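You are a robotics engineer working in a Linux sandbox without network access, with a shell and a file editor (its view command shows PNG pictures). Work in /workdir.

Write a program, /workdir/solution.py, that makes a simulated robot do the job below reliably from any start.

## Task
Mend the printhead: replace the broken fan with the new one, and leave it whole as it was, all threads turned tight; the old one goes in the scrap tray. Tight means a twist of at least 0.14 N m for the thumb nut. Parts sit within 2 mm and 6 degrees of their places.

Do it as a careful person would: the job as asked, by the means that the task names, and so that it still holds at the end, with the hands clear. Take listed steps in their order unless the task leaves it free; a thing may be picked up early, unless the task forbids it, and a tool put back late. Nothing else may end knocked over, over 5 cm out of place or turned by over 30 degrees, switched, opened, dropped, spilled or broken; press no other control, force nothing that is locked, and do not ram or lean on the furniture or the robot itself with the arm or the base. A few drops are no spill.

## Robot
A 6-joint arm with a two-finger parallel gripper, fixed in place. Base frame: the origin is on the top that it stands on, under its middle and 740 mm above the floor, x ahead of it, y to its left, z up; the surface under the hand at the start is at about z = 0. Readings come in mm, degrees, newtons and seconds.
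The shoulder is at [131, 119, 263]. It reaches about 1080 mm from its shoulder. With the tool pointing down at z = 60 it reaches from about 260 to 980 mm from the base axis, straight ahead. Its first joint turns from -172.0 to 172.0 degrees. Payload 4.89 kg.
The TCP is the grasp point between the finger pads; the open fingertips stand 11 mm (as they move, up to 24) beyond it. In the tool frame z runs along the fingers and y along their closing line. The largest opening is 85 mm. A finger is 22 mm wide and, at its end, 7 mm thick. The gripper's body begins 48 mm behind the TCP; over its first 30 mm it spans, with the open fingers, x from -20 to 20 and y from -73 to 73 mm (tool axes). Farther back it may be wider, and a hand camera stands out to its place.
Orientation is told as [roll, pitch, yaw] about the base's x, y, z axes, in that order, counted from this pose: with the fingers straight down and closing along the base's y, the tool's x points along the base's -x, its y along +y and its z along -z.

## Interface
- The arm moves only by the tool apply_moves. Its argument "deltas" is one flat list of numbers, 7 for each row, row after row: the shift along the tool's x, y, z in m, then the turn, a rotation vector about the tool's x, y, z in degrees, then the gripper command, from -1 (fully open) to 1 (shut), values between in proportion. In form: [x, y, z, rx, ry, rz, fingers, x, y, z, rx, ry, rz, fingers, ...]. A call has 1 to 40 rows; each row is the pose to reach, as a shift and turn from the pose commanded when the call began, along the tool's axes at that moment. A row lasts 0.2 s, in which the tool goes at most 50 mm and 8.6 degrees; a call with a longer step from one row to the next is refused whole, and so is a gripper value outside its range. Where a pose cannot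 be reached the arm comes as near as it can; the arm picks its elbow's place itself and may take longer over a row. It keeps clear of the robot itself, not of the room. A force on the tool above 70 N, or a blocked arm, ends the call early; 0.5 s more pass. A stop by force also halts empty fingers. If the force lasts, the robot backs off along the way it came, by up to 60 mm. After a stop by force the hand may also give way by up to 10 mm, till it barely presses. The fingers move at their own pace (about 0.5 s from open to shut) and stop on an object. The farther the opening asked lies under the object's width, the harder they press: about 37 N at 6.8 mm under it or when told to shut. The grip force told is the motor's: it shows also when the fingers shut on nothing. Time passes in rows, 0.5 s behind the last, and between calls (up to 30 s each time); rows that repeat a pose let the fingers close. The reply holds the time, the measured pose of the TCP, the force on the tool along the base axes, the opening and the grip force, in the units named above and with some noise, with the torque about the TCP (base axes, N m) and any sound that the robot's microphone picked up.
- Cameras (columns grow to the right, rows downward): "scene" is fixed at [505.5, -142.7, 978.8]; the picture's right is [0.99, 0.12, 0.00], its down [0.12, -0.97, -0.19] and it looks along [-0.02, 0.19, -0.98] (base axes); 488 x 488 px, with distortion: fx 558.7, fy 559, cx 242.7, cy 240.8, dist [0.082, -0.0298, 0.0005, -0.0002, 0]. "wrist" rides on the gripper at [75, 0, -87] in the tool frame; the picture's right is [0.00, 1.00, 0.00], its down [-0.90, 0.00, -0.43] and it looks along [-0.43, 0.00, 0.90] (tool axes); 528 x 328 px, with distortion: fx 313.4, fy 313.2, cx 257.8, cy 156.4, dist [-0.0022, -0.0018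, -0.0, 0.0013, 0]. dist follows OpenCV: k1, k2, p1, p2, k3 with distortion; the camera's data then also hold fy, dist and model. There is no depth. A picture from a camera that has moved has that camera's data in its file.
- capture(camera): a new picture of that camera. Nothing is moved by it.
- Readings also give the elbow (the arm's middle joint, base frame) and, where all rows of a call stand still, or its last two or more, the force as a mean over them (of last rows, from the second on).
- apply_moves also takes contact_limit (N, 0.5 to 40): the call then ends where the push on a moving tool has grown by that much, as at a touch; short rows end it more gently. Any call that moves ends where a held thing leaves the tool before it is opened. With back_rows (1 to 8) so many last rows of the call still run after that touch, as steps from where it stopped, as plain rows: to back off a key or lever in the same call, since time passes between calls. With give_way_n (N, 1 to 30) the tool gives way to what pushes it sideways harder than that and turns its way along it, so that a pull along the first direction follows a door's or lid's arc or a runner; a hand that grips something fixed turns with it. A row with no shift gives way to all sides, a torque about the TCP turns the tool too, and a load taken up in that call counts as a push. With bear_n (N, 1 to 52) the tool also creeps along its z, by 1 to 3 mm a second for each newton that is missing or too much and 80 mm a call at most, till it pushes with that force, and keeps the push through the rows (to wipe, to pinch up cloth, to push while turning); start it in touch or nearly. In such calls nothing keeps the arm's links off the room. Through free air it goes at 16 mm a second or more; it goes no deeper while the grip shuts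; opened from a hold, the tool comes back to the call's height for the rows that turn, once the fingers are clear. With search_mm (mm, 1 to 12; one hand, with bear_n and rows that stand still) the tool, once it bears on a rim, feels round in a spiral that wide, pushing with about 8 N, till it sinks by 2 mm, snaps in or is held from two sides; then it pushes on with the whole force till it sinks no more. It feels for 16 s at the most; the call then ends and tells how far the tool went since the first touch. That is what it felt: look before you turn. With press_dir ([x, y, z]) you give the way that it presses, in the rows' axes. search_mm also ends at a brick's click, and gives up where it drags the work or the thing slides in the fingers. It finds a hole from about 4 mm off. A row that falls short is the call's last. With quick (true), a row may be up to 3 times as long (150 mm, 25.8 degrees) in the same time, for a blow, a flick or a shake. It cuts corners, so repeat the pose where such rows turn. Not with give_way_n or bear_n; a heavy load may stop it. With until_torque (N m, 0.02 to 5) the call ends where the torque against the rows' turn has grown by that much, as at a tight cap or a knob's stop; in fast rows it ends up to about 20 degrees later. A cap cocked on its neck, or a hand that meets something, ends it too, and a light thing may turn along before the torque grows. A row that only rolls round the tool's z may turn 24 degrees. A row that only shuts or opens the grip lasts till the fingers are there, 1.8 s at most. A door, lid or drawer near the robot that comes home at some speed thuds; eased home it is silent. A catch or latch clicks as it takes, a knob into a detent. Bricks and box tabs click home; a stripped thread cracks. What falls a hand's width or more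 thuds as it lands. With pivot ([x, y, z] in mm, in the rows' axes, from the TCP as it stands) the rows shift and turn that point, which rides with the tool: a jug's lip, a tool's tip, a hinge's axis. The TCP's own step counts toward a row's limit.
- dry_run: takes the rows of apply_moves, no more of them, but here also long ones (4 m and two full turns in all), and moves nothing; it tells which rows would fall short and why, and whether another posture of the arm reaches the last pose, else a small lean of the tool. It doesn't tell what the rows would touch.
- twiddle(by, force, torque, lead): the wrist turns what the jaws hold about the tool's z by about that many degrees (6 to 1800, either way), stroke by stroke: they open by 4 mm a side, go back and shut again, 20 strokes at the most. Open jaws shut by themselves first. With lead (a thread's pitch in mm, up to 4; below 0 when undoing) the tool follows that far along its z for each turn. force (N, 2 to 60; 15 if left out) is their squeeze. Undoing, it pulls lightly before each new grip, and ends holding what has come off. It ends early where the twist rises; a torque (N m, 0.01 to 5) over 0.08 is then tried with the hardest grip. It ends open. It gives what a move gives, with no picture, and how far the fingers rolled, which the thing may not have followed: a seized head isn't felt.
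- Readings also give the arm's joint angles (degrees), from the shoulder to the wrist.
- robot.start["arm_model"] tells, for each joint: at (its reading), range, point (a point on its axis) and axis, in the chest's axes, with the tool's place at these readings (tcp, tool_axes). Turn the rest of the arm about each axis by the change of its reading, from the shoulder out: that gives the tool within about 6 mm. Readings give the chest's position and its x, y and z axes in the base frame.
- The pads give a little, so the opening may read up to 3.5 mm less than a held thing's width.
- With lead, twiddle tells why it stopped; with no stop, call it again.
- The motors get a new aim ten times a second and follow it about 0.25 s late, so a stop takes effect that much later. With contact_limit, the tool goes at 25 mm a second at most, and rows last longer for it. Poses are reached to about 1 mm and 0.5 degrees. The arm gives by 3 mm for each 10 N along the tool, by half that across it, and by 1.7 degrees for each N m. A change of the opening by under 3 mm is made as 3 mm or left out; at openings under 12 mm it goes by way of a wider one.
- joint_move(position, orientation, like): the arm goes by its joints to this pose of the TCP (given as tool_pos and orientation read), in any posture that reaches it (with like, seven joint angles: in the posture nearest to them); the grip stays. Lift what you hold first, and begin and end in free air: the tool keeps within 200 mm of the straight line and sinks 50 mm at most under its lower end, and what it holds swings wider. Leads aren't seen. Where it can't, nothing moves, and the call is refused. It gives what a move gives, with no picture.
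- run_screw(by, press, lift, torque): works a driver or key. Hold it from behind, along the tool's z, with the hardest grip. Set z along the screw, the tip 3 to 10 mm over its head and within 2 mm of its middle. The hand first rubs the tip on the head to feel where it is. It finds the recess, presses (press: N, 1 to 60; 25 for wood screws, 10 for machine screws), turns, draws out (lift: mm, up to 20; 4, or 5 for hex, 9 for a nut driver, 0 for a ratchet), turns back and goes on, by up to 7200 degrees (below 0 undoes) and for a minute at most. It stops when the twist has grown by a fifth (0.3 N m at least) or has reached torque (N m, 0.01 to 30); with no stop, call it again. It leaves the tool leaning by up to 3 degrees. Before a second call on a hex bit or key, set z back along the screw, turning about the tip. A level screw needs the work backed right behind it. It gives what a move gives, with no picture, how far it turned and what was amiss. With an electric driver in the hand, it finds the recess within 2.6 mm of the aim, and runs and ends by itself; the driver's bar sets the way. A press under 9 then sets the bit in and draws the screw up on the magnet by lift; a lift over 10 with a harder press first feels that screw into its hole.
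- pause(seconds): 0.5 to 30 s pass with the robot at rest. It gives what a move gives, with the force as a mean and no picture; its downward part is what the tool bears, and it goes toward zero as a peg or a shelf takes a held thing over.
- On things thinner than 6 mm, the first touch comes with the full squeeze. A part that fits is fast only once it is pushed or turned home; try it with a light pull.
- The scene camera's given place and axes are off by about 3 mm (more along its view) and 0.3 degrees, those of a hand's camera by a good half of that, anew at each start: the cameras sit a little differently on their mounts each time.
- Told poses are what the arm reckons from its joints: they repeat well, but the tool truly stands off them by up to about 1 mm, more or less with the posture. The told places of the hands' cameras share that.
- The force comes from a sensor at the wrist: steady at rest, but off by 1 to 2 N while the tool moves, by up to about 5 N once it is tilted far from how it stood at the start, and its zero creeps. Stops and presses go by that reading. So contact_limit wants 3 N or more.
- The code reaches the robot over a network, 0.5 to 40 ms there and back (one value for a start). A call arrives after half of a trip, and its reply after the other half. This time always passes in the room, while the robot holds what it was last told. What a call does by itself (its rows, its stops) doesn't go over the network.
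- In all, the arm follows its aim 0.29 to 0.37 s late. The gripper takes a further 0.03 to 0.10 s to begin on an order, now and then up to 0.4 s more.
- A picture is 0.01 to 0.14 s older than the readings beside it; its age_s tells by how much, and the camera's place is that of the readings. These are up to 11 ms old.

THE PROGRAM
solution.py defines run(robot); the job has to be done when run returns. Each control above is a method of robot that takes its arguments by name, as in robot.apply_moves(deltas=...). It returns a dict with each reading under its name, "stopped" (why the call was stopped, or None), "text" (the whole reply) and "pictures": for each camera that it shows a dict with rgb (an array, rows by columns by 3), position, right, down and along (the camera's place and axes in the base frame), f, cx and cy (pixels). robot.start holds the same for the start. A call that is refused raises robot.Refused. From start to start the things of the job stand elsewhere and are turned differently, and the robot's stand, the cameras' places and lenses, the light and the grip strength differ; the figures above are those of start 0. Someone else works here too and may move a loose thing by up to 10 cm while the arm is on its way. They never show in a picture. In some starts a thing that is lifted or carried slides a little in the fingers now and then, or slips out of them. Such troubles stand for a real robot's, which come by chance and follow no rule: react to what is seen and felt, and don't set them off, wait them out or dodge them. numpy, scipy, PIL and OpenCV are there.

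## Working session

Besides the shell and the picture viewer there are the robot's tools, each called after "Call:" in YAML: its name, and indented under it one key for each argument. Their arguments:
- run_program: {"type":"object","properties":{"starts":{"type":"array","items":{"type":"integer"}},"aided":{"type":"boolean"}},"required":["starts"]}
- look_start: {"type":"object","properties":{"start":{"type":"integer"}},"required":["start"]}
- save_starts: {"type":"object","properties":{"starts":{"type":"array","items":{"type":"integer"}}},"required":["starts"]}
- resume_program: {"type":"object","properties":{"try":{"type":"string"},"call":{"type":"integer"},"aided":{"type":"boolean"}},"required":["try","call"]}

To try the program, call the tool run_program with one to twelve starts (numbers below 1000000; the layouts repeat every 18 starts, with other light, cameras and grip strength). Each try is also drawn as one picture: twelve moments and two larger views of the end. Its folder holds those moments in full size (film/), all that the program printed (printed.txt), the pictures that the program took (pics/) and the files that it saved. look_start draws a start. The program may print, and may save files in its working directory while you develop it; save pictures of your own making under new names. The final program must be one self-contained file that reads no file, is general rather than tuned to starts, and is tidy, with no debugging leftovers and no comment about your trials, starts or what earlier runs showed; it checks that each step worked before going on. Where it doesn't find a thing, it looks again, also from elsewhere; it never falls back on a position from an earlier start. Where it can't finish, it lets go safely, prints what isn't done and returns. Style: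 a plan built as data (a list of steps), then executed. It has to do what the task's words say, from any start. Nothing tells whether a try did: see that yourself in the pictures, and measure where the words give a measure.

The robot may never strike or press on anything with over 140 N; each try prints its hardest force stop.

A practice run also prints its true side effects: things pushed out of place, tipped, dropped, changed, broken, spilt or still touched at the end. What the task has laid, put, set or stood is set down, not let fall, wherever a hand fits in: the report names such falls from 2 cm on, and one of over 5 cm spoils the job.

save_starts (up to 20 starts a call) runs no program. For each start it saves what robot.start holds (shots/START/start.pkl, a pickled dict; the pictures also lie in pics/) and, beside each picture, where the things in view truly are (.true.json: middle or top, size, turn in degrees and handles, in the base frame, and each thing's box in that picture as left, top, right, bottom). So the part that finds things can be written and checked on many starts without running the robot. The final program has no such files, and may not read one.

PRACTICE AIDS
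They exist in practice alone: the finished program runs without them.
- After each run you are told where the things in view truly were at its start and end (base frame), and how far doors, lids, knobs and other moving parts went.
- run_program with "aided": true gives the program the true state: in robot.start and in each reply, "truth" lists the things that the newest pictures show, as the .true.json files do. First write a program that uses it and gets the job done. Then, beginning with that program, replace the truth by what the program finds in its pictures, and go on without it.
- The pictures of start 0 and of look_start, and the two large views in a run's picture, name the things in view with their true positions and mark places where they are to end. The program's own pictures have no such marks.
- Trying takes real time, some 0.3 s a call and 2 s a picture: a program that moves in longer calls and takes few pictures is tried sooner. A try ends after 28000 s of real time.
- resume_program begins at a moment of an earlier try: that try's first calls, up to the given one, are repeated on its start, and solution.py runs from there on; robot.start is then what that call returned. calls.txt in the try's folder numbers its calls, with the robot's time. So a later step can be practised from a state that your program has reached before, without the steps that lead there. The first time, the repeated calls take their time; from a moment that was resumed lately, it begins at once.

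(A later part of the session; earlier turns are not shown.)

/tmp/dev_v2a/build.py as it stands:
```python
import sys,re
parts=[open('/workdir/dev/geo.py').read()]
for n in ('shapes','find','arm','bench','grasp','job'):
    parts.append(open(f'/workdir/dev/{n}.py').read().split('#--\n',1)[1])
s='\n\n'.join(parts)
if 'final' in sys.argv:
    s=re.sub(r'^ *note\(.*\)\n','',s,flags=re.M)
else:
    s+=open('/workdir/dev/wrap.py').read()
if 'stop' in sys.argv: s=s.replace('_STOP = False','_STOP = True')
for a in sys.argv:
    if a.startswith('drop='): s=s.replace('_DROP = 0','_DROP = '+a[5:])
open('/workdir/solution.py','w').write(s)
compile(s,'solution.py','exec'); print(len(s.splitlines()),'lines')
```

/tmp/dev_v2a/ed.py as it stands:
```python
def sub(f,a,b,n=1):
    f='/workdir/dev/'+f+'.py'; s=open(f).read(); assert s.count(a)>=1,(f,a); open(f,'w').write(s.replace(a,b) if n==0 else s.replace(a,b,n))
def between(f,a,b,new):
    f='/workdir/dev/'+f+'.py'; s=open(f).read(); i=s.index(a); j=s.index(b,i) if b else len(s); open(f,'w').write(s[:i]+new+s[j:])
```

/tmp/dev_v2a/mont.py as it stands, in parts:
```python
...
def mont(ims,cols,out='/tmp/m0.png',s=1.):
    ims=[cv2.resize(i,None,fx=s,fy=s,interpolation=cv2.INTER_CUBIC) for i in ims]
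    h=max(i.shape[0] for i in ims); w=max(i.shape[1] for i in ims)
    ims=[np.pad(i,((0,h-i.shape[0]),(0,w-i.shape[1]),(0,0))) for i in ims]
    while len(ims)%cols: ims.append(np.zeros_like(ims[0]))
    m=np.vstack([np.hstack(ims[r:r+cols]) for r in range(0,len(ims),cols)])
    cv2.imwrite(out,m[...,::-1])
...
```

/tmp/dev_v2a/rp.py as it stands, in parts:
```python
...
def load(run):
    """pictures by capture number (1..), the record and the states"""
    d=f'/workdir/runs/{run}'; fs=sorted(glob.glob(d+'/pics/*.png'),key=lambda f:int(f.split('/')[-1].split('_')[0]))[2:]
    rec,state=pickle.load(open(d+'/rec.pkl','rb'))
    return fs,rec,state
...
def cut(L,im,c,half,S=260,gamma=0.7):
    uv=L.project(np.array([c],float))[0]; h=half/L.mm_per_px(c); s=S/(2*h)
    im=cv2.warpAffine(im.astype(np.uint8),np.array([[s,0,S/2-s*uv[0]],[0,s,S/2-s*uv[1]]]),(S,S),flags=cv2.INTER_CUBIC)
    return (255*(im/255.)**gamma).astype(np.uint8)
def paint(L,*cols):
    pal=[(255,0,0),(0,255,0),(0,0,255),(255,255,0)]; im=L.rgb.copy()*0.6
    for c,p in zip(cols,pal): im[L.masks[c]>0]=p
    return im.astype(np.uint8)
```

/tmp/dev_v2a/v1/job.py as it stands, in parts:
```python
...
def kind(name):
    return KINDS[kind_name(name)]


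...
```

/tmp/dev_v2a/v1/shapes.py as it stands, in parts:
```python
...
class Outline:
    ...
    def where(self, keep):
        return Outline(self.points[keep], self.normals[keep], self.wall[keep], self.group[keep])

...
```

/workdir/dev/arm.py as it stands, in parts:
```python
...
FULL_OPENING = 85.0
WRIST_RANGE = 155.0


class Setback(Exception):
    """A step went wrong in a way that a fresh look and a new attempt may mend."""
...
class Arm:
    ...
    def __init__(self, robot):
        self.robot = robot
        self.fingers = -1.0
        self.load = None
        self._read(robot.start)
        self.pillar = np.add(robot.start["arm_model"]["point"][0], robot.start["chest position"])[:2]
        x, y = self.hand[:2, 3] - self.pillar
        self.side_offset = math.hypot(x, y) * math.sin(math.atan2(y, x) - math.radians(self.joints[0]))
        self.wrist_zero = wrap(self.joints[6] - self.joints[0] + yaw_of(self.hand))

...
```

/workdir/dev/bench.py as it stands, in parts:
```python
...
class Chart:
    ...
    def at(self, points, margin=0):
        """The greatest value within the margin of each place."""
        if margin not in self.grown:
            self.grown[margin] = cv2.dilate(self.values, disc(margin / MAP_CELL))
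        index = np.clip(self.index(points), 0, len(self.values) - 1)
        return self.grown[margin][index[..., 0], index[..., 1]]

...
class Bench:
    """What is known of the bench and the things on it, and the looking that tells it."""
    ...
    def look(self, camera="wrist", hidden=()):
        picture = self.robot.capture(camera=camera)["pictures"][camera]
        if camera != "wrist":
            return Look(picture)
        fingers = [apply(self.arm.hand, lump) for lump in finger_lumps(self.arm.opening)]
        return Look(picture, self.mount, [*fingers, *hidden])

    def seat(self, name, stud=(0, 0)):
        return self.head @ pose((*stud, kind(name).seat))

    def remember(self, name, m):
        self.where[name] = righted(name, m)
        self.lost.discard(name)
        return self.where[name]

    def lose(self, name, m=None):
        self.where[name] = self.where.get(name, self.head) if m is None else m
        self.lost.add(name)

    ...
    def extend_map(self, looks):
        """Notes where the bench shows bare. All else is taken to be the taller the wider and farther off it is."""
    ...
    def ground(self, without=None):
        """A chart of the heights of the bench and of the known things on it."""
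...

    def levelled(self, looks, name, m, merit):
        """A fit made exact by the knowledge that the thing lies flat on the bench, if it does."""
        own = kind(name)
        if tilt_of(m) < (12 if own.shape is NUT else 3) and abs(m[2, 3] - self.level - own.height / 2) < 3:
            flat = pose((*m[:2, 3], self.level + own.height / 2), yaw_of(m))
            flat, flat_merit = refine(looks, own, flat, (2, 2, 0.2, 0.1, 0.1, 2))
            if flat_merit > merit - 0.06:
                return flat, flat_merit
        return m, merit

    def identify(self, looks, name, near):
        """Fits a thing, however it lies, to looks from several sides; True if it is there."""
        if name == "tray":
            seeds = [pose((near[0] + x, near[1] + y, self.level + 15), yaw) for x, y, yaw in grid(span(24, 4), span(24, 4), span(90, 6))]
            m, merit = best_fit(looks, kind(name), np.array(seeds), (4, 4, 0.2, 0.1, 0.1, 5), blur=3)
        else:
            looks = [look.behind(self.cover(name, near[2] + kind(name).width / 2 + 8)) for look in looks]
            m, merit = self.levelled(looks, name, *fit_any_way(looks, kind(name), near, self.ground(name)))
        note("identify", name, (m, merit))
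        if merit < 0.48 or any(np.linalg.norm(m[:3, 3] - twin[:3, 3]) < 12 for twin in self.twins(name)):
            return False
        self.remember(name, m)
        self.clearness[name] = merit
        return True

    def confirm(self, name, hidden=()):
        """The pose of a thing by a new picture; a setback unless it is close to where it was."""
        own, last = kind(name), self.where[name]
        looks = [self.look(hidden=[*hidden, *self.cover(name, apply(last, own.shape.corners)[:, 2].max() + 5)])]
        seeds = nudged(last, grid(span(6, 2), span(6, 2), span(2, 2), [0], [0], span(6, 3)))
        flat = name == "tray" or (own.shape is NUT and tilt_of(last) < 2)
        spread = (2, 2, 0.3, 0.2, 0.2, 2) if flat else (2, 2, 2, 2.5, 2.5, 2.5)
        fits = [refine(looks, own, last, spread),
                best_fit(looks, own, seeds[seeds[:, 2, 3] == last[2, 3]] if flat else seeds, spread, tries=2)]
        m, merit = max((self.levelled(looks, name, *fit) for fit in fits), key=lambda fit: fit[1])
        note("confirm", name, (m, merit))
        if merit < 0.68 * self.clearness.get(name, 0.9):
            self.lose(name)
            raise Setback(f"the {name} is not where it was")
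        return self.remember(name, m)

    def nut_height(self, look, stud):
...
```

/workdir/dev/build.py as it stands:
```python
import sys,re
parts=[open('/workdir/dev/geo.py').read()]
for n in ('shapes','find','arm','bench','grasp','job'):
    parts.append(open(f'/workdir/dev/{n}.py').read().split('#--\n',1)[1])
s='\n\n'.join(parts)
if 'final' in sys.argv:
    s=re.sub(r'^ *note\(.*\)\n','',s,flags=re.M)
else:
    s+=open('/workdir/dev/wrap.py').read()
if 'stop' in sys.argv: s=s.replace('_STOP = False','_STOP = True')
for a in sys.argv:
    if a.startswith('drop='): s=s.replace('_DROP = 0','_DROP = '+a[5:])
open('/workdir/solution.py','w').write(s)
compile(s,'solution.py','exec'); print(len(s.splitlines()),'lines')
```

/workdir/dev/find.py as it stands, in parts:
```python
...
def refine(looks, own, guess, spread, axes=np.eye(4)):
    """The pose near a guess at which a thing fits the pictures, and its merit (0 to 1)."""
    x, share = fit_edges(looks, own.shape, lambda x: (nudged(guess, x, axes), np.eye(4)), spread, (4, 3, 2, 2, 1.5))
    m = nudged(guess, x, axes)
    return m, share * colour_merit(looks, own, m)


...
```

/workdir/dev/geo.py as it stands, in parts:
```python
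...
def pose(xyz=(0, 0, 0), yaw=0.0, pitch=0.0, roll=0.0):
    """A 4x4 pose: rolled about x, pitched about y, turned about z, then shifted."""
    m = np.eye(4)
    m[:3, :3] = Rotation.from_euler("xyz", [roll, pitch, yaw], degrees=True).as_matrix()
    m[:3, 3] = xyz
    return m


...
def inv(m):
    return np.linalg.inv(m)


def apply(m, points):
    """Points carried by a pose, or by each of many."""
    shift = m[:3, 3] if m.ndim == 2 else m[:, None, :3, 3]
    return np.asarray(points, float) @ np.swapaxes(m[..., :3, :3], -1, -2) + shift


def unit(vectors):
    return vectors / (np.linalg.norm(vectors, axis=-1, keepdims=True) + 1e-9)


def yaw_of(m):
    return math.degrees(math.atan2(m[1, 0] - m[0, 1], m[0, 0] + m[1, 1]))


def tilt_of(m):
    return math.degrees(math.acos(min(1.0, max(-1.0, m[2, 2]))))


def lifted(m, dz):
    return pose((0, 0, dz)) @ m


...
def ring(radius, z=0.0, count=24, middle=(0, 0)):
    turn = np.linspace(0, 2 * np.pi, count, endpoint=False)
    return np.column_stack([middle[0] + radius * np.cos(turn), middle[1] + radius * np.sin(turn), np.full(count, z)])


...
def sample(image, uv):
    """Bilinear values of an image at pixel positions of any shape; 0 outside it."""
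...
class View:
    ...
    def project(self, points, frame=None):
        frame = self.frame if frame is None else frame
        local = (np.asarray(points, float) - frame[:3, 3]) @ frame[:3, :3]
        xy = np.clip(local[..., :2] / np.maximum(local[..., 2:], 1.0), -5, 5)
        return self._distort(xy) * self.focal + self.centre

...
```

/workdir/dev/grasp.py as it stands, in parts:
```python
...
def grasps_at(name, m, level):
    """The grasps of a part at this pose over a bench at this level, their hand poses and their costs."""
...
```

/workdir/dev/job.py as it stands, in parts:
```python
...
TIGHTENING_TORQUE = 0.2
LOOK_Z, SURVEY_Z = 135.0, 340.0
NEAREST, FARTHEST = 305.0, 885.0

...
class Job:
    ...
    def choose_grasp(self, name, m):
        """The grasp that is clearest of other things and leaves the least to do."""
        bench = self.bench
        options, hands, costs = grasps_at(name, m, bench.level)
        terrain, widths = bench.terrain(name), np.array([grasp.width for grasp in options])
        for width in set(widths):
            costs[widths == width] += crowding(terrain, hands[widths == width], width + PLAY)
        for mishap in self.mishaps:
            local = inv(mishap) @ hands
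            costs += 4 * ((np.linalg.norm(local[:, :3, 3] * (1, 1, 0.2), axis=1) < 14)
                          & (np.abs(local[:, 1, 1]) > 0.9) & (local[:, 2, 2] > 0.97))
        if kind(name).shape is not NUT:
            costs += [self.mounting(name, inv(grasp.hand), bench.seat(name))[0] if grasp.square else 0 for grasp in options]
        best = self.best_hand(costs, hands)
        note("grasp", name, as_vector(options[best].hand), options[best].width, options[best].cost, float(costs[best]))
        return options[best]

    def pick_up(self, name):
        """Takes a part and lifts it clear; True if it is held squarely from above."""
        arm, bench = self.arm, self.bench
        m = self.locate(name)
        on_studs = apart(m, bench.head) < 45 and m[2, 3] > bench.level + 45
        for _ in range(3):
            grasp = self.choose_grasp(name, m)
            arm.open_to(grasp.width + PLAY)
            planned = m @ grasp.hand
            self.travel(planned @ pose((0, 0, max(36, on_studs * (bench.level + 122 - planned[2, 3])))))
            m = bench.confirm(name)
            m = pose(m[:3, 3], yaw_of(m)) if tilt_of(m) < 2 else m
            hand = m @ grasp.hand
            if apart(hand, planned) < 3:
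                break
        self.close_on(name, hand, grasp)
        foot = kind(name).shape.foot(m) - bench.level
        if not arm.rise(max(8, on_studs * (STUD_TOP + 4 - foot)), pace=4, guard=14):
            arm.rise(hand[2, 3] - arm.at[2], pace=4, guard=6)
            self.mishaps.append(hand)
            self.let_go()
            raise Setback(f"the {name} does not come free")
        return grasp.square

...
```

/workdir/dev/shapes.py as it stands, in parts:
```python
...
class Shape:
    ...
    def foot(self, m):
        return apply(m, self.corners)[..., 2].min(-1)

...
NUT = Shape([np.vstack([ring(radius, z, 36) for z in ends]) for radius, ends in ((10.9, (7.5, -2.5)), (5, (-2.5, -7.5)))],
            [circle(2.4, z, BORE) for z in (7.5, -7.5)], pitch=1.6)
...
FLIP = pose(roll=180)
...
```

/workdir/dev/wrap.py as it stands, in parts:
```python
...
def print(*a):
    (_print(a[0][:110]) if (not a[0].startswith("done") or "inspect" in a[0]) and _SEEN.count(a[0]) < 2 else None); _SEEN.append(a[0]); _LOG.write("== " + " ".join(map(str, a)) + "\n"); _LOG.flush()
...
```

View /tmp/m0.png

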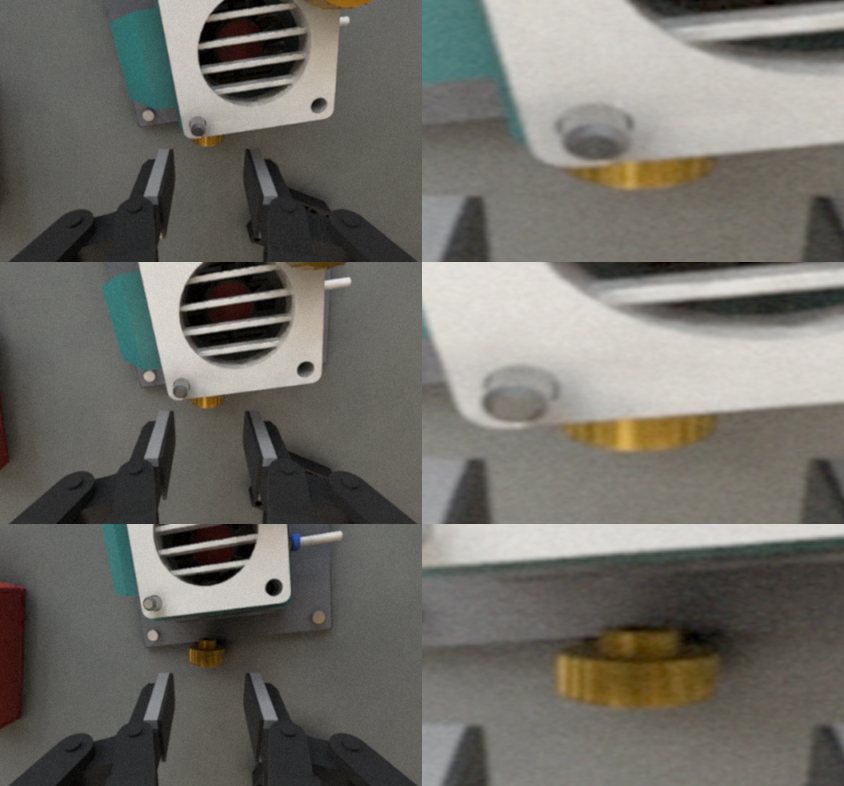

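```bash
cd /workdir/dev; cat ed.py; cat > p1.py <<'E'
from ed import *
between('bench.py','    def levelled(','    def identify(','''    def hidden_share(self, name, m, eyes):
        """How much of a thing at this pose the known things hide from an eye, or from each of many."""
        points = apply(m, 0.8 * kind(name).shape.corners[::5])
        ahead = unit(eyes[..., None, :] - points)
        rays = points[:, None] + ahead[..., None, :] * np.arange(16, 100, 6)[:, None]
        return (self.ground(name).at(rays) > rays[..., 2] + 2).any(-1).mean(-1)

    def levelled(self, looks, name, m, merit):
        """A fit made exact by the knowledge that the thing lies on the bench, if it does."""
        own = kind(name)
        gap = own.shape.foot(m) - self.level
        if abs(gap) > 3.5:
            return m, merit
        if tilt_of(m) < (12 if own.shape is NUT else 3):
            fit = refine(looks, own, pose((*m[:2, 3], self.level + own.height / 2), yaw_of(m)), (2, 2, 0.2, 0.1, 0.1, 2))
        else:
            fit = refine(looks, own, lifted(m, -gap), (3, 3, 0.2, 1, 1, 1))
        return fit if fit[1] > merit - 0.06 else (m, merit)

''')
sub('bench.py','''        if merit < 0.68 * self.clearness.get(name, 0.9):
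            self.lose(name)
            raise Setback(f"the {name} is not where it was")
        return self.remember(name, m)
''','''        if merit > 0.68 * self.clearness.get(name, 0.9):
            return self.remember(name, m)
        if self.hidden_share(name, last, looks[0].eye) > 0.5:
            return last
        self.lose(name)
        raise Setback(f"the {name} is not where it was")
''')
sub('bench.py','"""The pose of a thing by a new picture; a setback unless it is close to where it was."""','"""The pose of a thing by a new picture; a setback if it does not show where it should."""')
sub('arm.py','WRIST_RANGE = 155.0\n','WRIST_RANGE = 155.0\nEYE = np.array([-75.0, 0.0, 87.0])\nSTANDOFF = 36.0\n')
sub('job.py','''        for mishap in self.mishaps:
            local = inv(mishap) @ hands''','''        costs += 2 * bench.hidden_share(name, m, apply(hands, [EYE + (0, 0, STANDOFF)])[:, 0])
        for mishap in self.mishaps:
            local = inv(mishap) @ hands''')
sub('job.py','max(36, on_studs','max(STANDOFF, on_studs')
E
python3 p1.py; cat > a.py <<'E'
from rp import *
import time
fs,rec,st=load('020_start19'); s=st['lay the first nut aside']
b=Bench(None,None); b.head=s['head']; b.where=dict(s['where']); b.mount=s['mount']
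b.extend_map([look(fs,rec,n,b.mount) for n in range(2,16)])
m=pose((426.3,184.85,11.2),175,0,92)
for n in (27,34,62):
    L=look(fs,rec,n,s['mount']); print(b.hidden_share('nut 1',m,L.eye), apply(inv(L.hand),L.eye))
o,h,c=grasps_at('nut 1',m,0); t=time.time(); hs=b.hidden_share('nut 1',m,apply(h,[EYE+(0,0,STANDOFF)])[:,0]); print(len(o),time.time()-t,np.percentile(hs,[0,25,50,75,100]))
for name in ('guard','duct','old fan'):
    del b.where['nut 2' if name=='guard' else 'guard' if name=='duct' else 'duct']
    b.where.pop('nut 1',0)
    m=b.seat(name); o,h,c=grasps_at(name,m,0); t=time.time(); hs=b.hidden_share(name,m,apply(h,[EYE+(0,0,STANDOFF)])[:,0]); print(len(o),time.time()-t,np.percentile(hs,[0,25,50,75,100]))
E
python3 a.py
```

```text
def sub(f,a,b,n=1):
    f='/workdir/dev/'+f+'.py'; s=open(f).read(); assert s.count(a)>=1,(f,a); open(f,'w').write(s.replace(a,b) if n==0 else s.replace(a,b,n))
def between(f,a,b,new):
    f='/workdir/dev/'+f+'.py'; s=open(f).read(); i=s.index(a); j=s.index(b,i) if b else len(s); open(f,'w').write(s[:i]+new+s[j:])Traceback (most recent call last):
  File "/workdir/dev/p1.py", line 2, in <module>
    between('bench.py','    def levelled(','    def identify(','''    def hidden_share(self, name, m, eyes):
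    ~~~~~~~^^^^^^^^^^^^^^^^^^^^^^^^^^^^^^^^^^^^^^^^^^^^^^^^^^^^^^^^^^^^^^^^^^^^^^^^^^^^^^^^^^^^^^^^^^^^^^^^^
            """How much of a thing at this pose the known things hide from an eye, or from each of many."""
            ^^^^^^^^^^^^^^^^^^^^^^^^^^^^^^^^^^^^^^^^^^^^^^^^^^^^^^^^^^^^^^^^^^^^^^^^^^^^^^^^^^^^^^^^^^^^^^^
    ...<16 lines>...
    
    
    ''')
    ^^^^
  File "/workdir/dev/ed.py", line 5, in between
    f='/workdir/dev/'+f+'.py'; s=open(f).read(); i=s.index(a); j=s.index(b,i) if b else len(s); open(f,'w').write(s[:i]+new+s[j:])
                                 ~~~~^^^
FileNotFoundError: [Errno 2] No such file or directory: '/workdir/dev/bench.py.py'
Traceback (most recent call last):
  File "/workdir/dev/a.py", line 8, in <module>
    L=look(fs,rec,n,s['mount']); print(b.hidden_share('nut 1',m,L.eye), apply(inv(L.hand),L.eye))
                                       ^^^^^^^^^^^^^^
AttributeError: 'Bench' object has no attribute 'hidden_share'
```

```bash
cd /workdir/dev; sed -i "s/'bench.py'/'bench'/; s/'arm.py'/'arm'/; s/'job.py'/'job'/" p1.py; python3 p1.py; python3 a.py
```

```text
0.7586206896551724 [-73.76  -0.81  86.27]
0.6896551724137931 [-73.68  -0.92  86.08]
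0.0 [-73.58  -0.78  86.31]
1554 0.025666475296020508 [0. 0. 0. 0. 1.]
140 0.0012917518615722656 [0. 0. 0. 0. 0.]
96 0.001142740249633789 [0.   0.   0.12 0.12 0.25]
212 0.0016138553619384766 [0.   0.   0.14 0.29 0.29]
```

```bash
cd /workdir/dev; cat > p1.py <<'E'
from ed import *
sub('arm','EYE = np.array([-75.0, 0.0, 87.0])\nSTANDOFF = 36.0\n','')
sub('arm','''        self.pillar = np.add(''','''        self.eye = apply(inv(self.hand), robot.start["pictures"]["wrist"]["position"])
        self.pillar = np.add(''')
sub('job','LOOK_Z, SURVEY_Z = 135.0, 340.0\n','STANDOFF, LOOK_Z, SURVEY_Z = 36.0, 135.0, 340.0\n')
sub('job','''        costs += 2 * bench.hidden_share(name, m, apply(hands, [EYE + (0, 0, STANDOFF)])[:, 0])
''','''        eyes = apply(hands, [self.arm.eye + (0, 0, STANDOFF)])[:, 0]
        costs += 3 * np.maximum(0, bench.hidden_share(name, m, eyes) - 0.3)
''')
E
python3 p1.py; cd ..; python3 dev/build.py drop=0.25
```

```text
1789 lines
```

Call:
run_program:
  starts: [19,21,24,28,22,26]
  aided: true

```text
start 19: the program ran to its end; ended at 1646 s after 976 calls; force stops 0; side effects: none; picture: runs/021_start19/film.png
truly, at the start (base frame, mm): new fan middle [373.0, 279.0, 8.0], turned -33.0 degrees; fan duct middle [420.0, 130.0, 68.0], turned 0.0 degrees; fan guard middle [410.0, 130.0, 79.0], turned 0.0 degrees; thumb nut middle [430.0, 150.0, 91.0], turned 0.0 degrees; thumb nut middle [390.0, 110.0, 91.0], turned 0.0 degrees; broken fan middle [410.0, 130.0, 54.0], turned 0.0 degrees; scrap tray top [632.0, 158.0, 4.0], turned 70.0 degrees; scrap tray middle [632.0, 158.0, 15.0], turned 70.0 degrees; leaflet middle [482.0, 446.0, 133.0], turned 5.0 degrees
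truly, at the end (base frame, mm): new fan middle [410.0, 130.0, 53.0], turned 0.0 degrees; fan duct middle [419.0, 130.0, 68.0], turned 0.0 degrees; fan guard middle [410.0, 130.0, 79.0], turned 0.0 degrees; thumb nut middle [430.0, 150.0, 91.0], turned 113.0 degrees; thumb nut middle [390.0, 110.0, 91.0], turned 37.0 degrees; broken fan middle [632.0, 159.0, 12.0], turned 70.0 degrees; scrap tray top [632.0, 158.0, 4.0], turned 70.0 degrees; scrap tray middle [632.0, 158.0, 15.0], turned 70.0 degrees; leaflet middle [482.0, 446.0, 133.0], turned 5.0 degrees
INJECT nut 1 125.0
undo the first nut: the part slipped out of the fingers
lay the first nut aside: the nut 1 is not where it was
INJECT nut 1 71.0
lay the first nut aside: the part slipped out of the fingers
INJECT nut 1 72.2
lay the first nut aside: the part slipped out of the fingers
INJECT nut 1 77.1
INJECT guard 60.2
take the guard off: the part slipped out of the fingers
INJECT new fan 120.6
fit the new fan: the part slipped out of the fingers
INJECT new fan 62.2
fit the new fan: the part slipped out of the fingers
INJECT new fan 119.7
fit the new fan: the hand met something on its way down
INJECT new fan 74.4
INJECT new fan 72.7
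done: inspect the printhead

start 21: the program ran to its end; ended at 1062 s after 412 calls; force stops 0; side effects: none; picture: runs/021_start21/film.png
truly, at the start (base frame, mm): new fan middle [303.0, 674.0, 8.0], turned -111.0 degrees; fan duct middle [180.0, 781.0, 68.0], turned -90.0 degrees; fan guard middle [180.0, 790.0, 79.0], turned -90.0 degrees; thumb nut middle [200.0, 770.0, 91.0], turned -90.0 degrees; thumb nut middle [160.0, 810.0, 91.0], turned -90.0 degrees; broken fan middle [180.0, 790.0, 54.0], turned -90.0 degrees; scrap tray top [108.0, 581.0, 4.0], turned 18.0 degrees
truly, at the end (base frame, mm): new fan middle [179.0, 790.0, 53.0], turned -90.0 degrees; fan duct middle [179.0, 781.0, 68.0], turned -90.0 degrees; fan guard middle [180.0, 790.0, 79.0], turned -90.0 degrees; thumb nut middle [200.0, 770.0, 91.0], turned -6.0 degrees; thumb nut middle [160.0, 810.0, 91.0], turned 62.0 degrees; broken fan middle [109.0, 582.0, 12.0], turned -162.0 degrees; scrap tray top [108.0, 581.0, 4.0], turned 18.0 degrees; scrap tray middle [108.0, 581.0, 15.0], turned 18.0 degrees; leaflet middle [501.0, 842.0, 133.0], turned -80.0 degrees
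INJECT nut 1 64.3
undo the first nut: the part slipped out of the fingers
INJECT guard 60.6
take the guard off: the part slipped out of the fingers
tighten the first nut: the nut 1 is not where it was
done: inspect the printhead

start 24: the program ran to its end; ended at 1042 s after 423 calls; force stops 0; side effects: none; picture: runs/021_start24/film.png
truly, at the start (base frame, mm): new fan middle [467.0, -314.0, 8.0], turned 53.0 degrees; fan duct middle [353.0, -311.0, 68.0], turned -45.0 degrees; fan guard middle [346.0, -304.0, 79.0], turned -45.0 degrees; thumb nut middle [375.0, -304.0, 91.0], turned -45.0 degrees; thumb nut middle [318.0, -304.0, 91.0], turned -45.0 degrees; broken fan middle [346.0, -304.0, 54.0], turned -45.0 degrees; scrap tray top [433.0, -455.0, 4.0], turned 69.0 degrees; scrap tray middle [433.0, -455.0, 15.0], turned 69.0 degrees; leaflet middle [603.0, -144.0, 133.0], turned -37.0 degrees
truly, at the end (base frame, mm): new fan middle [347.0, -304.0, 53.0], turned 45.0 degrees; fan duct middle [353.0, -311.0, 68.0], turned -45.0 degrees; fan guard middle [347.0, -304.0, 79.0], turned -45.0 degrees; thumb nut middle [375.0, -304.0, 91.0], turned 89.0 degrees; thumb nut middle [318.0, -304.0, 91.0], turned -26.0 degrees; broken fan middle [432.0, -456.0, 12.0], turned -111.0 degrees; scrap tray top [433.0, -455.0, 4.0], turned 69.0 degrees; scrap tray middle [433.0, -455.0, 15.0], turned 69.0 degrees; leaflet middle [603.0, -144.0, 133.0], turned -37.0 degrees
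INJECT new fan 99.8
fit the new fan: the part slipped out of the fingers
INJECT duct 90.4
fit the duct: the part slipped out of the fingers
done: inspect the printhead

start 28: the program ran to its end; ended at 1447 s after 996 calls; force stops 0; side effects: none; picture: runs/021_start28/film.png
truly, at the start (base frame, mm): new fan middle [197.0, 811.0, 8.0], turned 66.0 degrees; fan duct middle [180.0, 680.0, 68.0], turned -90.0 degrees; fan guard middle [180.0, 690.0, 79.0], turned -90.0 degrees; thumb nut middle [200.0, 670.0, 91.0], turned -90.0 degrees; thumb nut middle [160.0, 710.0, 91.0], turned -90.0 degrees; broken fan middle [180.0, 690.0, 54.0], turned -90.0 degrees; scrap tray top [185.0, 430.0, 4.0], turned -90.0 degrees
truly, at the end (base frame, mm): new fan middle [90.0, 540.0, 25.0], turned 161.0 degrees; fan duct middle [255.0, 552.0, 7.0], turned -120.0 degrees; fan guard middle [70.0, 630.0, 5.0], turned -90.0 degrees; thumb nut middle [269.0, 660.0, 8.0], turned -32.0 degrees; thumb nut middle [90.0, 710.0, 8.0], turned -28.0 degrees; broken fan middle [183.0, 433.0, 12.0], turned -90.0 degrees; scrap tray top [185.0, 430.0, 4.0], turned -90.0 degrees; scrap tray middle [185.0, 430.0, 15.0], turned -90.0 degrees; leaflet middle [496.0, 594.0, 133.0], turned -82.0 degrees
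undo the first nut: the part slipped out of the fingers
INJECT old fan 61.3
put the broken fan in the scrap tray: the part slipped out of the fingers
INJECT new fan 121.6
fit the new fan: the part slipped out of the fingers
fit the new fan: the part slipped out of the fingers
fit the new fan: the new fan is not where it was
fit the new fan: the new fan is not where it was
Not done: fit the new fan; fit the duct; fit the guard; tighten the first nut; tighten the second nut; inspect

start 22: the program ran to its end; ended at 1226 s after 628 calls; force stops 0; side effects: none; picture: runs/021_start22/film.png
truly, at the start (base frame, mm): new fan middle [641.0, 158.0, 8.0], turned -104.0 degrees; fan duct middle [520.0, 80.0, 68.0], turned 0.0 degrees; fan guard middle [510.0, 80.0, 79.0], turned 0.0 degrees; thumb nut middle [530.0, 100.0, 91.0], turned 0.0 degrees; thumb nut middle [490.0, 60.0, 91.0], turned 0.0 degrees; broken fan middle [510.0, 80.0, 54.0], turned 0.0 degrees; scrap tray top [722.0, 31.0, 4.0], turned 171.0 degrees; scrap tray middle [722.0, 31.0, 15.0], turned 171.0 degrees; leaflet middle [500.0, 333.0, 133.0], turned -1.0 degrees
truly, at the end (base frame, mm): new fan middle [510.0, 80.0, 53.0], turned -90.0 degrees; fan duct middle [520.0, 80.0, 68.0], turned 0.0 degrees; fan guard middle [510.0, 80.0, 79.0], turned 0.0 degrees; thumb nut middle [530.0, 100.0, 91.0], turned 22.0 degrees; thumb nut middle [490.0, 60.0, 91.0], turned -2.0 degrees; broken fan middle [706.0, 35.0, 12.0], turned -7.0 degrees; scrap tray top [722.0, 31.0, 4.0], turned 171.0 degrees; leaflet middle [500.0, 333.0, 133.0], turned -1.0 degrees; scrap tray middle [722.0, 31.0, 15.0], turned 171.0 degrees
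undo the second nut: the part slipped out of the fingers
INJECT old fan 63.2
put the broken fan in the scrap tray: the part slipped out of the fingers
INJECT duct 121.2
fit the duct: the part slipped out of the fingers
fit the duct: the duct does not come free
INJECT duct 68.5
fit the duct: the part slipped out of the fingers
done: inspect the printhead

start 26: the program ran to its end; ended at 1246 s after 592 calls; force stops 0; side effects: none; picture: runs/021_start26/film.png
truly, at the start (base frame, mm): new fan middle [634.0, 139.0, 8.0], turned -128.0 degrees; fan duct middle [520.0, 80.0, 68.0], turned 0.0 degrees; fan guard middle [510.0, 80.0, 79.0], turned 0.0 degrees; thumb nut middle [530.0, 100.0, 91.0], turned 0.0 degrees; thumb nut middle [490.0, 60.0, 91.0], turned 0.0 degrees; broken fan middle [510.0, 80.0, 54.0], turned 0.0 degrees; scrap tray top [770.0, 85.0, 4.0], turned 0.0 degrees; leaflet middle [600.0, 383.0, 133.0], turned 5.0 degrees; scrap tray middle [770.0, 85.0, 15.0], turned 0.0 degrees
truly, at the end (base frame, mm): new fan middle [510.0, 80.0, 53.0], turned -90.0 degrees; fan duct middle [520.0, 80.0, 68.0], turned 0.0 degrees; fan guard middle [510.0, 80.0, 79.0], turned 180.0 degrees; thumb nut middle [530.0, 100.0, 91.0], turned 44.0 degrees; thumb nut middle [490.0, 60.0, 91.0], turned 37.0 degrees; broken fan middle [767.0, 84.0, 12.0], turned 1.0 degrees; scrap tray top [770.0, 85.0, 4.0], turned 0.0 degrees; leaflet middle [600.0, 383.0, 133.0], turned 5.0 degrees; scrap tray middle [770.0, 85.0, 15.0], turned 0.0 degrees
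INJECT nut 1 64.3
undo the first nut: the part slipped out of the fingers
INJECT guard 60.2
take the guard off: the part slipped out of the fingers
INJECT old fan 61.9
put the broken fan in the scrap tray: the part slipped out of the fingers
INJECT guard 59.4
fit the guard: the part slipped out of the fingers
INJECT nut 1 72.9
tighten the first nut: the part slipped out of the fingers
INJECT nut 1 63.9
tighten the first nut: the part slipped out of the fingers
done: inspect the printhead
```

```bash
cd /workdir; grep -n -E "^==|INJECT|# " runs/021_start28/trace.txt | sed -n '/INJECT drop of new fan/,$p' | sed -E 's/TRUE \[\(/T /; s/  +/ /g' | cut -c1-170 | head -60
```

```text
217:276 INJECT drop of new fan at [183.7, 719.2, 121.6]
219:== fit the new fan: the part slipped out of the fingers
233: # identify new fan [209.91 814.94 8.06] yaw 134.5 tilt 179.8 merit 0.86 T [210.0, 814.0, 8.0], 55.0, 180)]
238: # grasp new fan [ -0. 0. -16.3 -0. -180. -0. ] 50 21.43 22.15 T [210.0, 814.0, 8.0], 55.0, 180)]
243: # confirm new fan [209.99 814.96 8.21] yaw 24.8 tilt 179.6 merit 0.90 T [210.0, 814.0, 8.0], 55.0, 180)]
247: # held new fan [209.71 815.89 8.1 ] yaw 18.7 tilt 179.7 merit 0.89 [ 0.65 0.61 -16.4 -0.12 179.61 -0.46] T [210.0, 815.0, 8.0], 55.0, 180)]
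265: # spot [ 69.07 830.32 24.4 ] 3.34
267:== fit the new fan: the part slipped out of the fingers
281: # identify new fan [174.77 819.4 8.03] yaw 174.6 tilt 179.9 merit 0.86 T [175.0, 818.0, 8.0], 40.0, 180)]
286: # grasp new fan [ 0. -0. -16.3 180. -0. 0. ] 50 21.43 21.43 T [175.0, 818.0, 8.0], 40.0, 180)]
291: # confirm new fan [174.97 819.5 8.16] yaw 108.3 tilt 179.8 merit 0.90 T [175.0, 818.0, 8.0], 40.0, 180)]
295: # held new fan [173.7 819.89 8.23] yaw 115.9 tilt 179.7 merit 0.89 [ -0.33 0.76 -16.48 179.58 0.62 0.42] T [174.0, 819.0, 8.0], 41.0, 180)]
305: # spot [119.27 850.08 24.47] 2.57
309: # held new fan [118.57 851.17 18.56] yaw -171.4 tilt 179.7 merit 0.82 [ -0.82 -0.2 -15.95 179.55 0.53 0.51] T [119.0, 850.0, 18.0], -49.0, 180)]
314: # confirm new fan [119.05 850.79 8.25] yaw -171.1 tilt 179.7 merit 0.86 T [119.0, 850.0, 8.0], -49.0, 180)]
319: # grasp new fan [ 18.61 -0. -15.62 163.14 -0. 76.07] 50 15.88 16.78 T [119.0, 850.0, 8.0], -49.0, 180)]
323: # confirm new fan [119.79 850.68 8.05] yaw 59.6 tilt 179.9 merit 0.88 T [119.0, 850.0, 8.0], -49.0, 180)]
328: # held new fan [119.53 851.18 8.51] yaw 165.9 tilt 179.3 merit 0.75 [ -0.48 0.01 -24.58 -162.17 -0.11 -76.98] T [119.0, 851.0, 8.0], -49.0, 180)]
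358: # spot [ 75.34 545.91 44.85] 7.35
362: # held new fan [ 88.93 541.1 34.93] yaw 162.2 tilt 90.0 merit 0.79 [ -1.33 0.02 -23.74 -162.11 -0.4 -76.42] T [90.0, 540.0, 34.0], -31.0, 90)]
367: # confirm new fan [ 89.21 541.21 25.52] yaw 161.9 tilt 90.0 merit 0.88 T [90.0, 540.0, 25.0], 161.0, 90)]
368: # grasp new fan [ 14.33 -0. 17.08 61.56 -0. 169.14] 50 8.92 9.75 T [90.0, 540.0, 25.0], 161.0, 90)]
372: # confirm new fan [ 90.64 540.66 25.35] yaw 161.6 tilt 90.0 merit 0.32 T [90.0, 540.0, 25.0], 161.0, 90)]
373:== fit the new fan: the new fan is not where it was
387: # identify new fan [ 89.86 540.72 25.79] yaw -18.2 tilt 89.8 merit 0.83 T [90.0, 540.0, 25.0], 161.0, 90)]
388: # grasp new fan [18.61 0. 15.62 0. 50. 0. ] 50 9.04 9.71 T [90.0, 540.0, 25.0], 161.0, 90)]
393: # confirm new fan [ 88.82 541.07 25.66] yaw -18.5 tilt 90.5 merit 0.33 T [90.0, 540.0, 25.0], 161.0, 90)]
394:== fit the new fan: the new fan is not where it was
408: # identify new fan [ 89.9 540.85 25.92] yaw 71.6 tilt 90.0 merit 0.82 T [90.0, 540.0, 25.0], 161.0, 90)]
409: # grasp new fan [ -0. -18.61 15.62 39.04 39.04 -83.72] 50 9.04 9.71 T [90.0, 540.0, 25.0], 161.0, 90)]
414: # confirm new fan [ 88.96 541.17 25.4 ] yaw 71.9 tilt 90.1 merit 0.33 T [90.0, 540.0, 25.0], 161.0, 90)]
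415:== fit the new fan: the new fan is not where it was
429: # identify new fan [ 89.82 540.92 25.65] yaw 161.5 tilt 90.0 merit 0.83 T [90.0, 540.0, 25.0], 161.0, 90)]
430: # grasp new fan [ 14.33 -0. 17.08 61.56 -0. 169.14] 50 8.92 9.75 T [90.0, 540.0, 25.0], 161.0, 90)]
435: # confirm new fan [ 90.86 540.58 25.33] yaw 161.4 tilt 90.0 merit 0.34 T [90.0, 540.0, 25.0], 161.0, 90)]
436:== fit the new fan: the new fan is not where it was
450: # identify new fan [ 89.71 540.99 25.76] yaw 71.5 tilt 90.0 merit 0.83 T [90.0, 540.0, 25.0], 161.0, 90)]
451: # grasp new fan [ -0. -18.61 15.62 39.04 39.04 -83.72] 50 9.04 9.71 T [90.0, 540.0, 25.0], 161.0, 90)]
456: # confirm new fan [ 89.11 541.08 25.44] yaw 71.8 tilt 90.2 merit 0.33 T [90.0, 540.0, 25.0], 161.0, 90)]
457:== fit the new fan: the new fan is not where it was
471: # identify new fan [ 89.79 540.84 25.8 ] yaw -108.2 tilt 90.1 merit 0.86 T [90.0, 540.0, 25.0], 161.0, 90)]
472: # grasp new fan [ -0. -14.33 17.08 31.3 -31.3 85.99] 50 8.92 9.75 T [90.0, 540.0, 25.0], 161.0, 90)]
477: # confirm new fan [ 90.82 540.51 25.36] yaw -108.5 tilt 90.1 merit 0.34 T [90.0, 540.0, 25.0], 161.0, 90)]
478:== fit the new fan: the new fan is not where it was
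492: # identify new fan [ 89.94 540.93 25.95] yaw 161.5 tilt 89.9 merit 0.81 T [90.0, 540.0, 25.0], 161.0, 90)]
493: # grasp new fan [-18.61 0. 15.62 -76.07 0. 163.14] 50 9.04 9.71 T [90.0, 540.0, 25.0], 161.0, 90)]
498: # confirm new fan [ 88.93 541.21 25.41] yaw 161.6 tilt 90.3 merit 0.33 T [90.0, 540.0, 25.0], 161.0, 90)]
499:== fit the new fan: the new fan is not where it was
513: # identify new fan [ 89.83 540.97 25.67] yaw -18.4 tilt 90.0 merit 0.82 T [90.0, 540.0, 25.0], 161.0, 90)]
514: # grasp new fan [-14.33 0. 17.08 0. -40. 0. ] 50 8.92 9.75 T [90.0, 540.0, 25.0], 161.0, 90)]
519: # confirm new fan [ 90.82 540.55 25.33] yaw -18.6 tilt 89.9 merit 0.34 T [90.0, 540.0, 25.0], 161.0, 90)]
520:== fit the new fan: the new fan is not where it was
534: # identify new fan [ 89.83 541.11 25.8 ] yaw -18.2 tilt 90.1 merit 0.83 T [90.0, 540.0, 25.0], 161.0, 90)]
535: # grasp new fan [-14.33 0. 17.08 0. -40. 0. ] 50 8.92 9.75 T [90.0, 540.0, 25.0], 161.0, 90)]
540: # confirm new fan [ 90.69 540.67 25.34] yaw -18.4 tilt 90.0 merit 0.34 T [90.0, 540.0, 25.0], 161.0, 90)]
541:== fit the new fan: the new fan is not where it was
555: # identify new fan [ 89.83 541.09 25.71] yaw -108.3 tilt 90.0 merit 0.82 T [90.0, 540.0, 25.0], 161.0, 90)]
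556: # grasp new fan [ -0. -14.33 17.08 31.3 -31.3 85.99] 50 8.92 9.75 T [90.0, 540.0, 25.0], 161.0, 90)]
561: # confirm new fan [ 90.55 540.88 25.38] yaw -108.5 tilt 90.1 merit 0.34 T [90.0, 540.0, 25.0], 161.0, 90)]
562:== fit the new fan: the new fan is not where it was
```

```bash
cd /workdir; sed -n '366p;371p;384,386p' runs/021_start28/trace.txt; cd dev; cat > a.py <<'E'
from rp import *
import re
fs,rec,st=load('021_start28'); s=st['fit the new fan']
T=open('/workdir/runs/021_start28/trace.txt').read().split('\n')
ns=[int(T[k-1].split()[-1]) for k in (366,371,386,392)]
ims=[]
for n in ns:
    L=look(fs,rec,n,s['mount']); ims+=[cut(L,L.rgb,(90,540,25),50,260),cut(L,paint(L,'black','green'),(90,540,25),50,260)]
mont(ims,4,s=1)
E
python3 a.py
```

```text
463 capture wrist pic 72
468 capture wrist pic 73
489 capture wrist pic 78
492 apply [21] t781.3 [93.5, 536.2, 135.1] [0.0, -0.1, -48.0] F[-0.1, 0.2, 0.3] Tz0.0 w85.2 f0.1 j7 120.0  
493 capture wrist pic 79
```

View /tmp/m0.png

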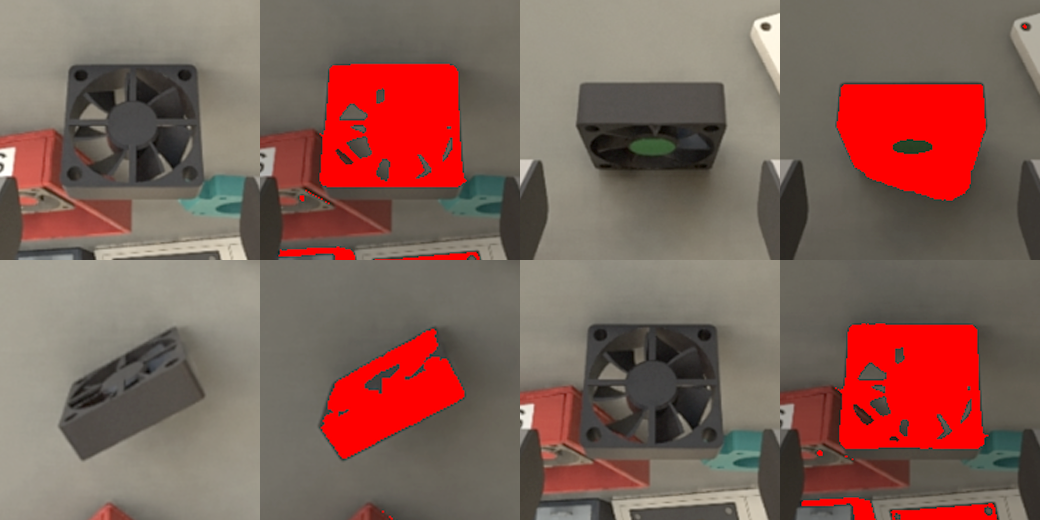

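```bash
cd /workdir/dev; cat > a.py <<'E'
from rp import *
import re
def vals(L,pts):
    soft=cv2.GaussianBlur(L.rgb,(0,0),1.3)+8; level=np.log(soft)
    steep=np.sqrt(sum((cv2.Sobel(level,cv2.CV_32F,*a,ksize=3)/8)**2 for a in((1,0),(0,1))).max(2)); grey=soft.mean(2)
    dull=(steep<0.02)&(np.ptp(soft,axis=2)<0.38*grey)&(grey>65)&(grey<205); bench=np.median(soft[dull],axis=0)
    return np.median(sample((L.smooth+8)/bench,L.project(pts)),axis=0)
fs,rec,st=load('021_start28'); s=st['fit the new fan']
L=look(fs,rec,73,s['mount']); m=pose((90.64,540.66,25.35),161,0,90)
for mm in (m,m@FLIP):
  v=vals(L,apply(mm,ring(4.5,7.5))); print(v,v[1]/v[0],v[2]/v[1])
# all label views in saved runs
import os
for name,true in (('new fan','new fan'),('old fan','broken fan')):
  V=[]
  for d in sorted(glob.glob('/workdir/runs/01[4-9]_*')+glob.glob('/workdir/runs/02*')):
    try: fs,rec,st=load(os.path.basename(d))
    except Exception: continue
    mount=list(st.values())[-1]['mount']
    for l,prev in zip(open(d+'/trace.txt').read().split('\n')[1:],open(d+'/trace.txt').read().split('\n')):
        g=re.match(r'   # confirm '+name+r' \[(.*?)\] yaw (\S+) tilt (\S+) merit (\S+)',l)
        if g and float(g[3])<3 and float(g[4])>0.6 and 'capture' in prev and np.random.rand()<0.4:
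            L=look(fs,rec,int(prev.split()[-1]),mount); p=np.array(g[1].split(),float)
            V.append(vals(L,p+ring(4.5,7.5)))
  V=np.array(V); print(name,len(V),'r',np.percentile(V[:,0],[0,50,100]),'g',np.percentile(V[:,1],[0,50,100]),'g/r',np.percentile(V[:,1]/V[:,0],[0,50,100]),'b/g',np.percentile(V[:,2]/V[:,1],[0,50,100]))
E
python3 a.py
```

```text
[0.23 0.27 0.22] 1.1632864 0.8097115
[0.2  0.25 0.19] 1.2215043 0.76182234
new fan 25 r [0.59 0.66 0.75] g [1.29 1.39 1.49] g/r [1.94 2.11 2.31] b/g [0.54 0.56 0.59]
old fan 32 r [1.62 1.76 1.96] g [0.45 0.53 0.64] g/r [0.27 0.3  0.36] b/g [0.83 0.89 0.95]
```

```bash
cd /workdir/dev; cat > a.py <<'E'
from rp import *
import re
def vals(L,pts):
    soft=cv2.GaussianBlur(L.rgb,(0,0),1.3)+8; level=np.log(soft)
    steep=np.sqrt(sum((cv2.Sobel(level,cv2.CV_32F,*a,ksize=3)/8)**2 for a in((1,0),(0,1))).max(2)); grey=soft.mean(2)
    dull=(steep<0.02)&(np.ptp(soft,axis=2)<0.38*grey)&(grey>65)&(grey<205); bench=np.median(soft[dull],axis=0)
    return np.median(sample((L.smooth+8)/bench,L.project(pts)),axis=0),bench
fs,rec,st=load('021_start28'); s=st['fit the new fan']
for n in (72,73,77,78,79,80):
  L=look(fs,rec,n,s['mount']); m=pose((90,540.66,25.35),161,90,0)
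  for mm in (m,m@FLIP):
    if apply(inv(mm),L.eye)[2]>0:
      v,b=vals(L,apply(mm,ring(4.5,7.5))); print(n,unit(apply(inv(mm),L.eye))[2],v,v[1]/v[0],v[2]/v[1],b)
E
python3 a.py
```

```text
72 0.9072364718619983 [0.38 0.38 0.43] 1.0201732 1.126658 [139.61 133.83 118.33]
73 0.387494517936202 [0.3  0.52 0.32] 1.7253385 0.617442 [133.15 127.56 111.36]
77 0.32413207725985577 [0.33 0.52 0.33] 1.5710084 0.63664836 [136.34 129.94 113.22]
78 0.01954449667278234 [0.42 0.39 0.39] 0.9359305 0.98340243 [140.44 134.06 116.83]
79 0.283907609340769 [0.49 0.5  0.53] 1.0070809 1.0604081 [137.46 132.36 118.01]
80 0.9177762386063085 [0.37 0.38 0.43] 1.0220549 1.1358602 [123.81 118.75 104.95]
```

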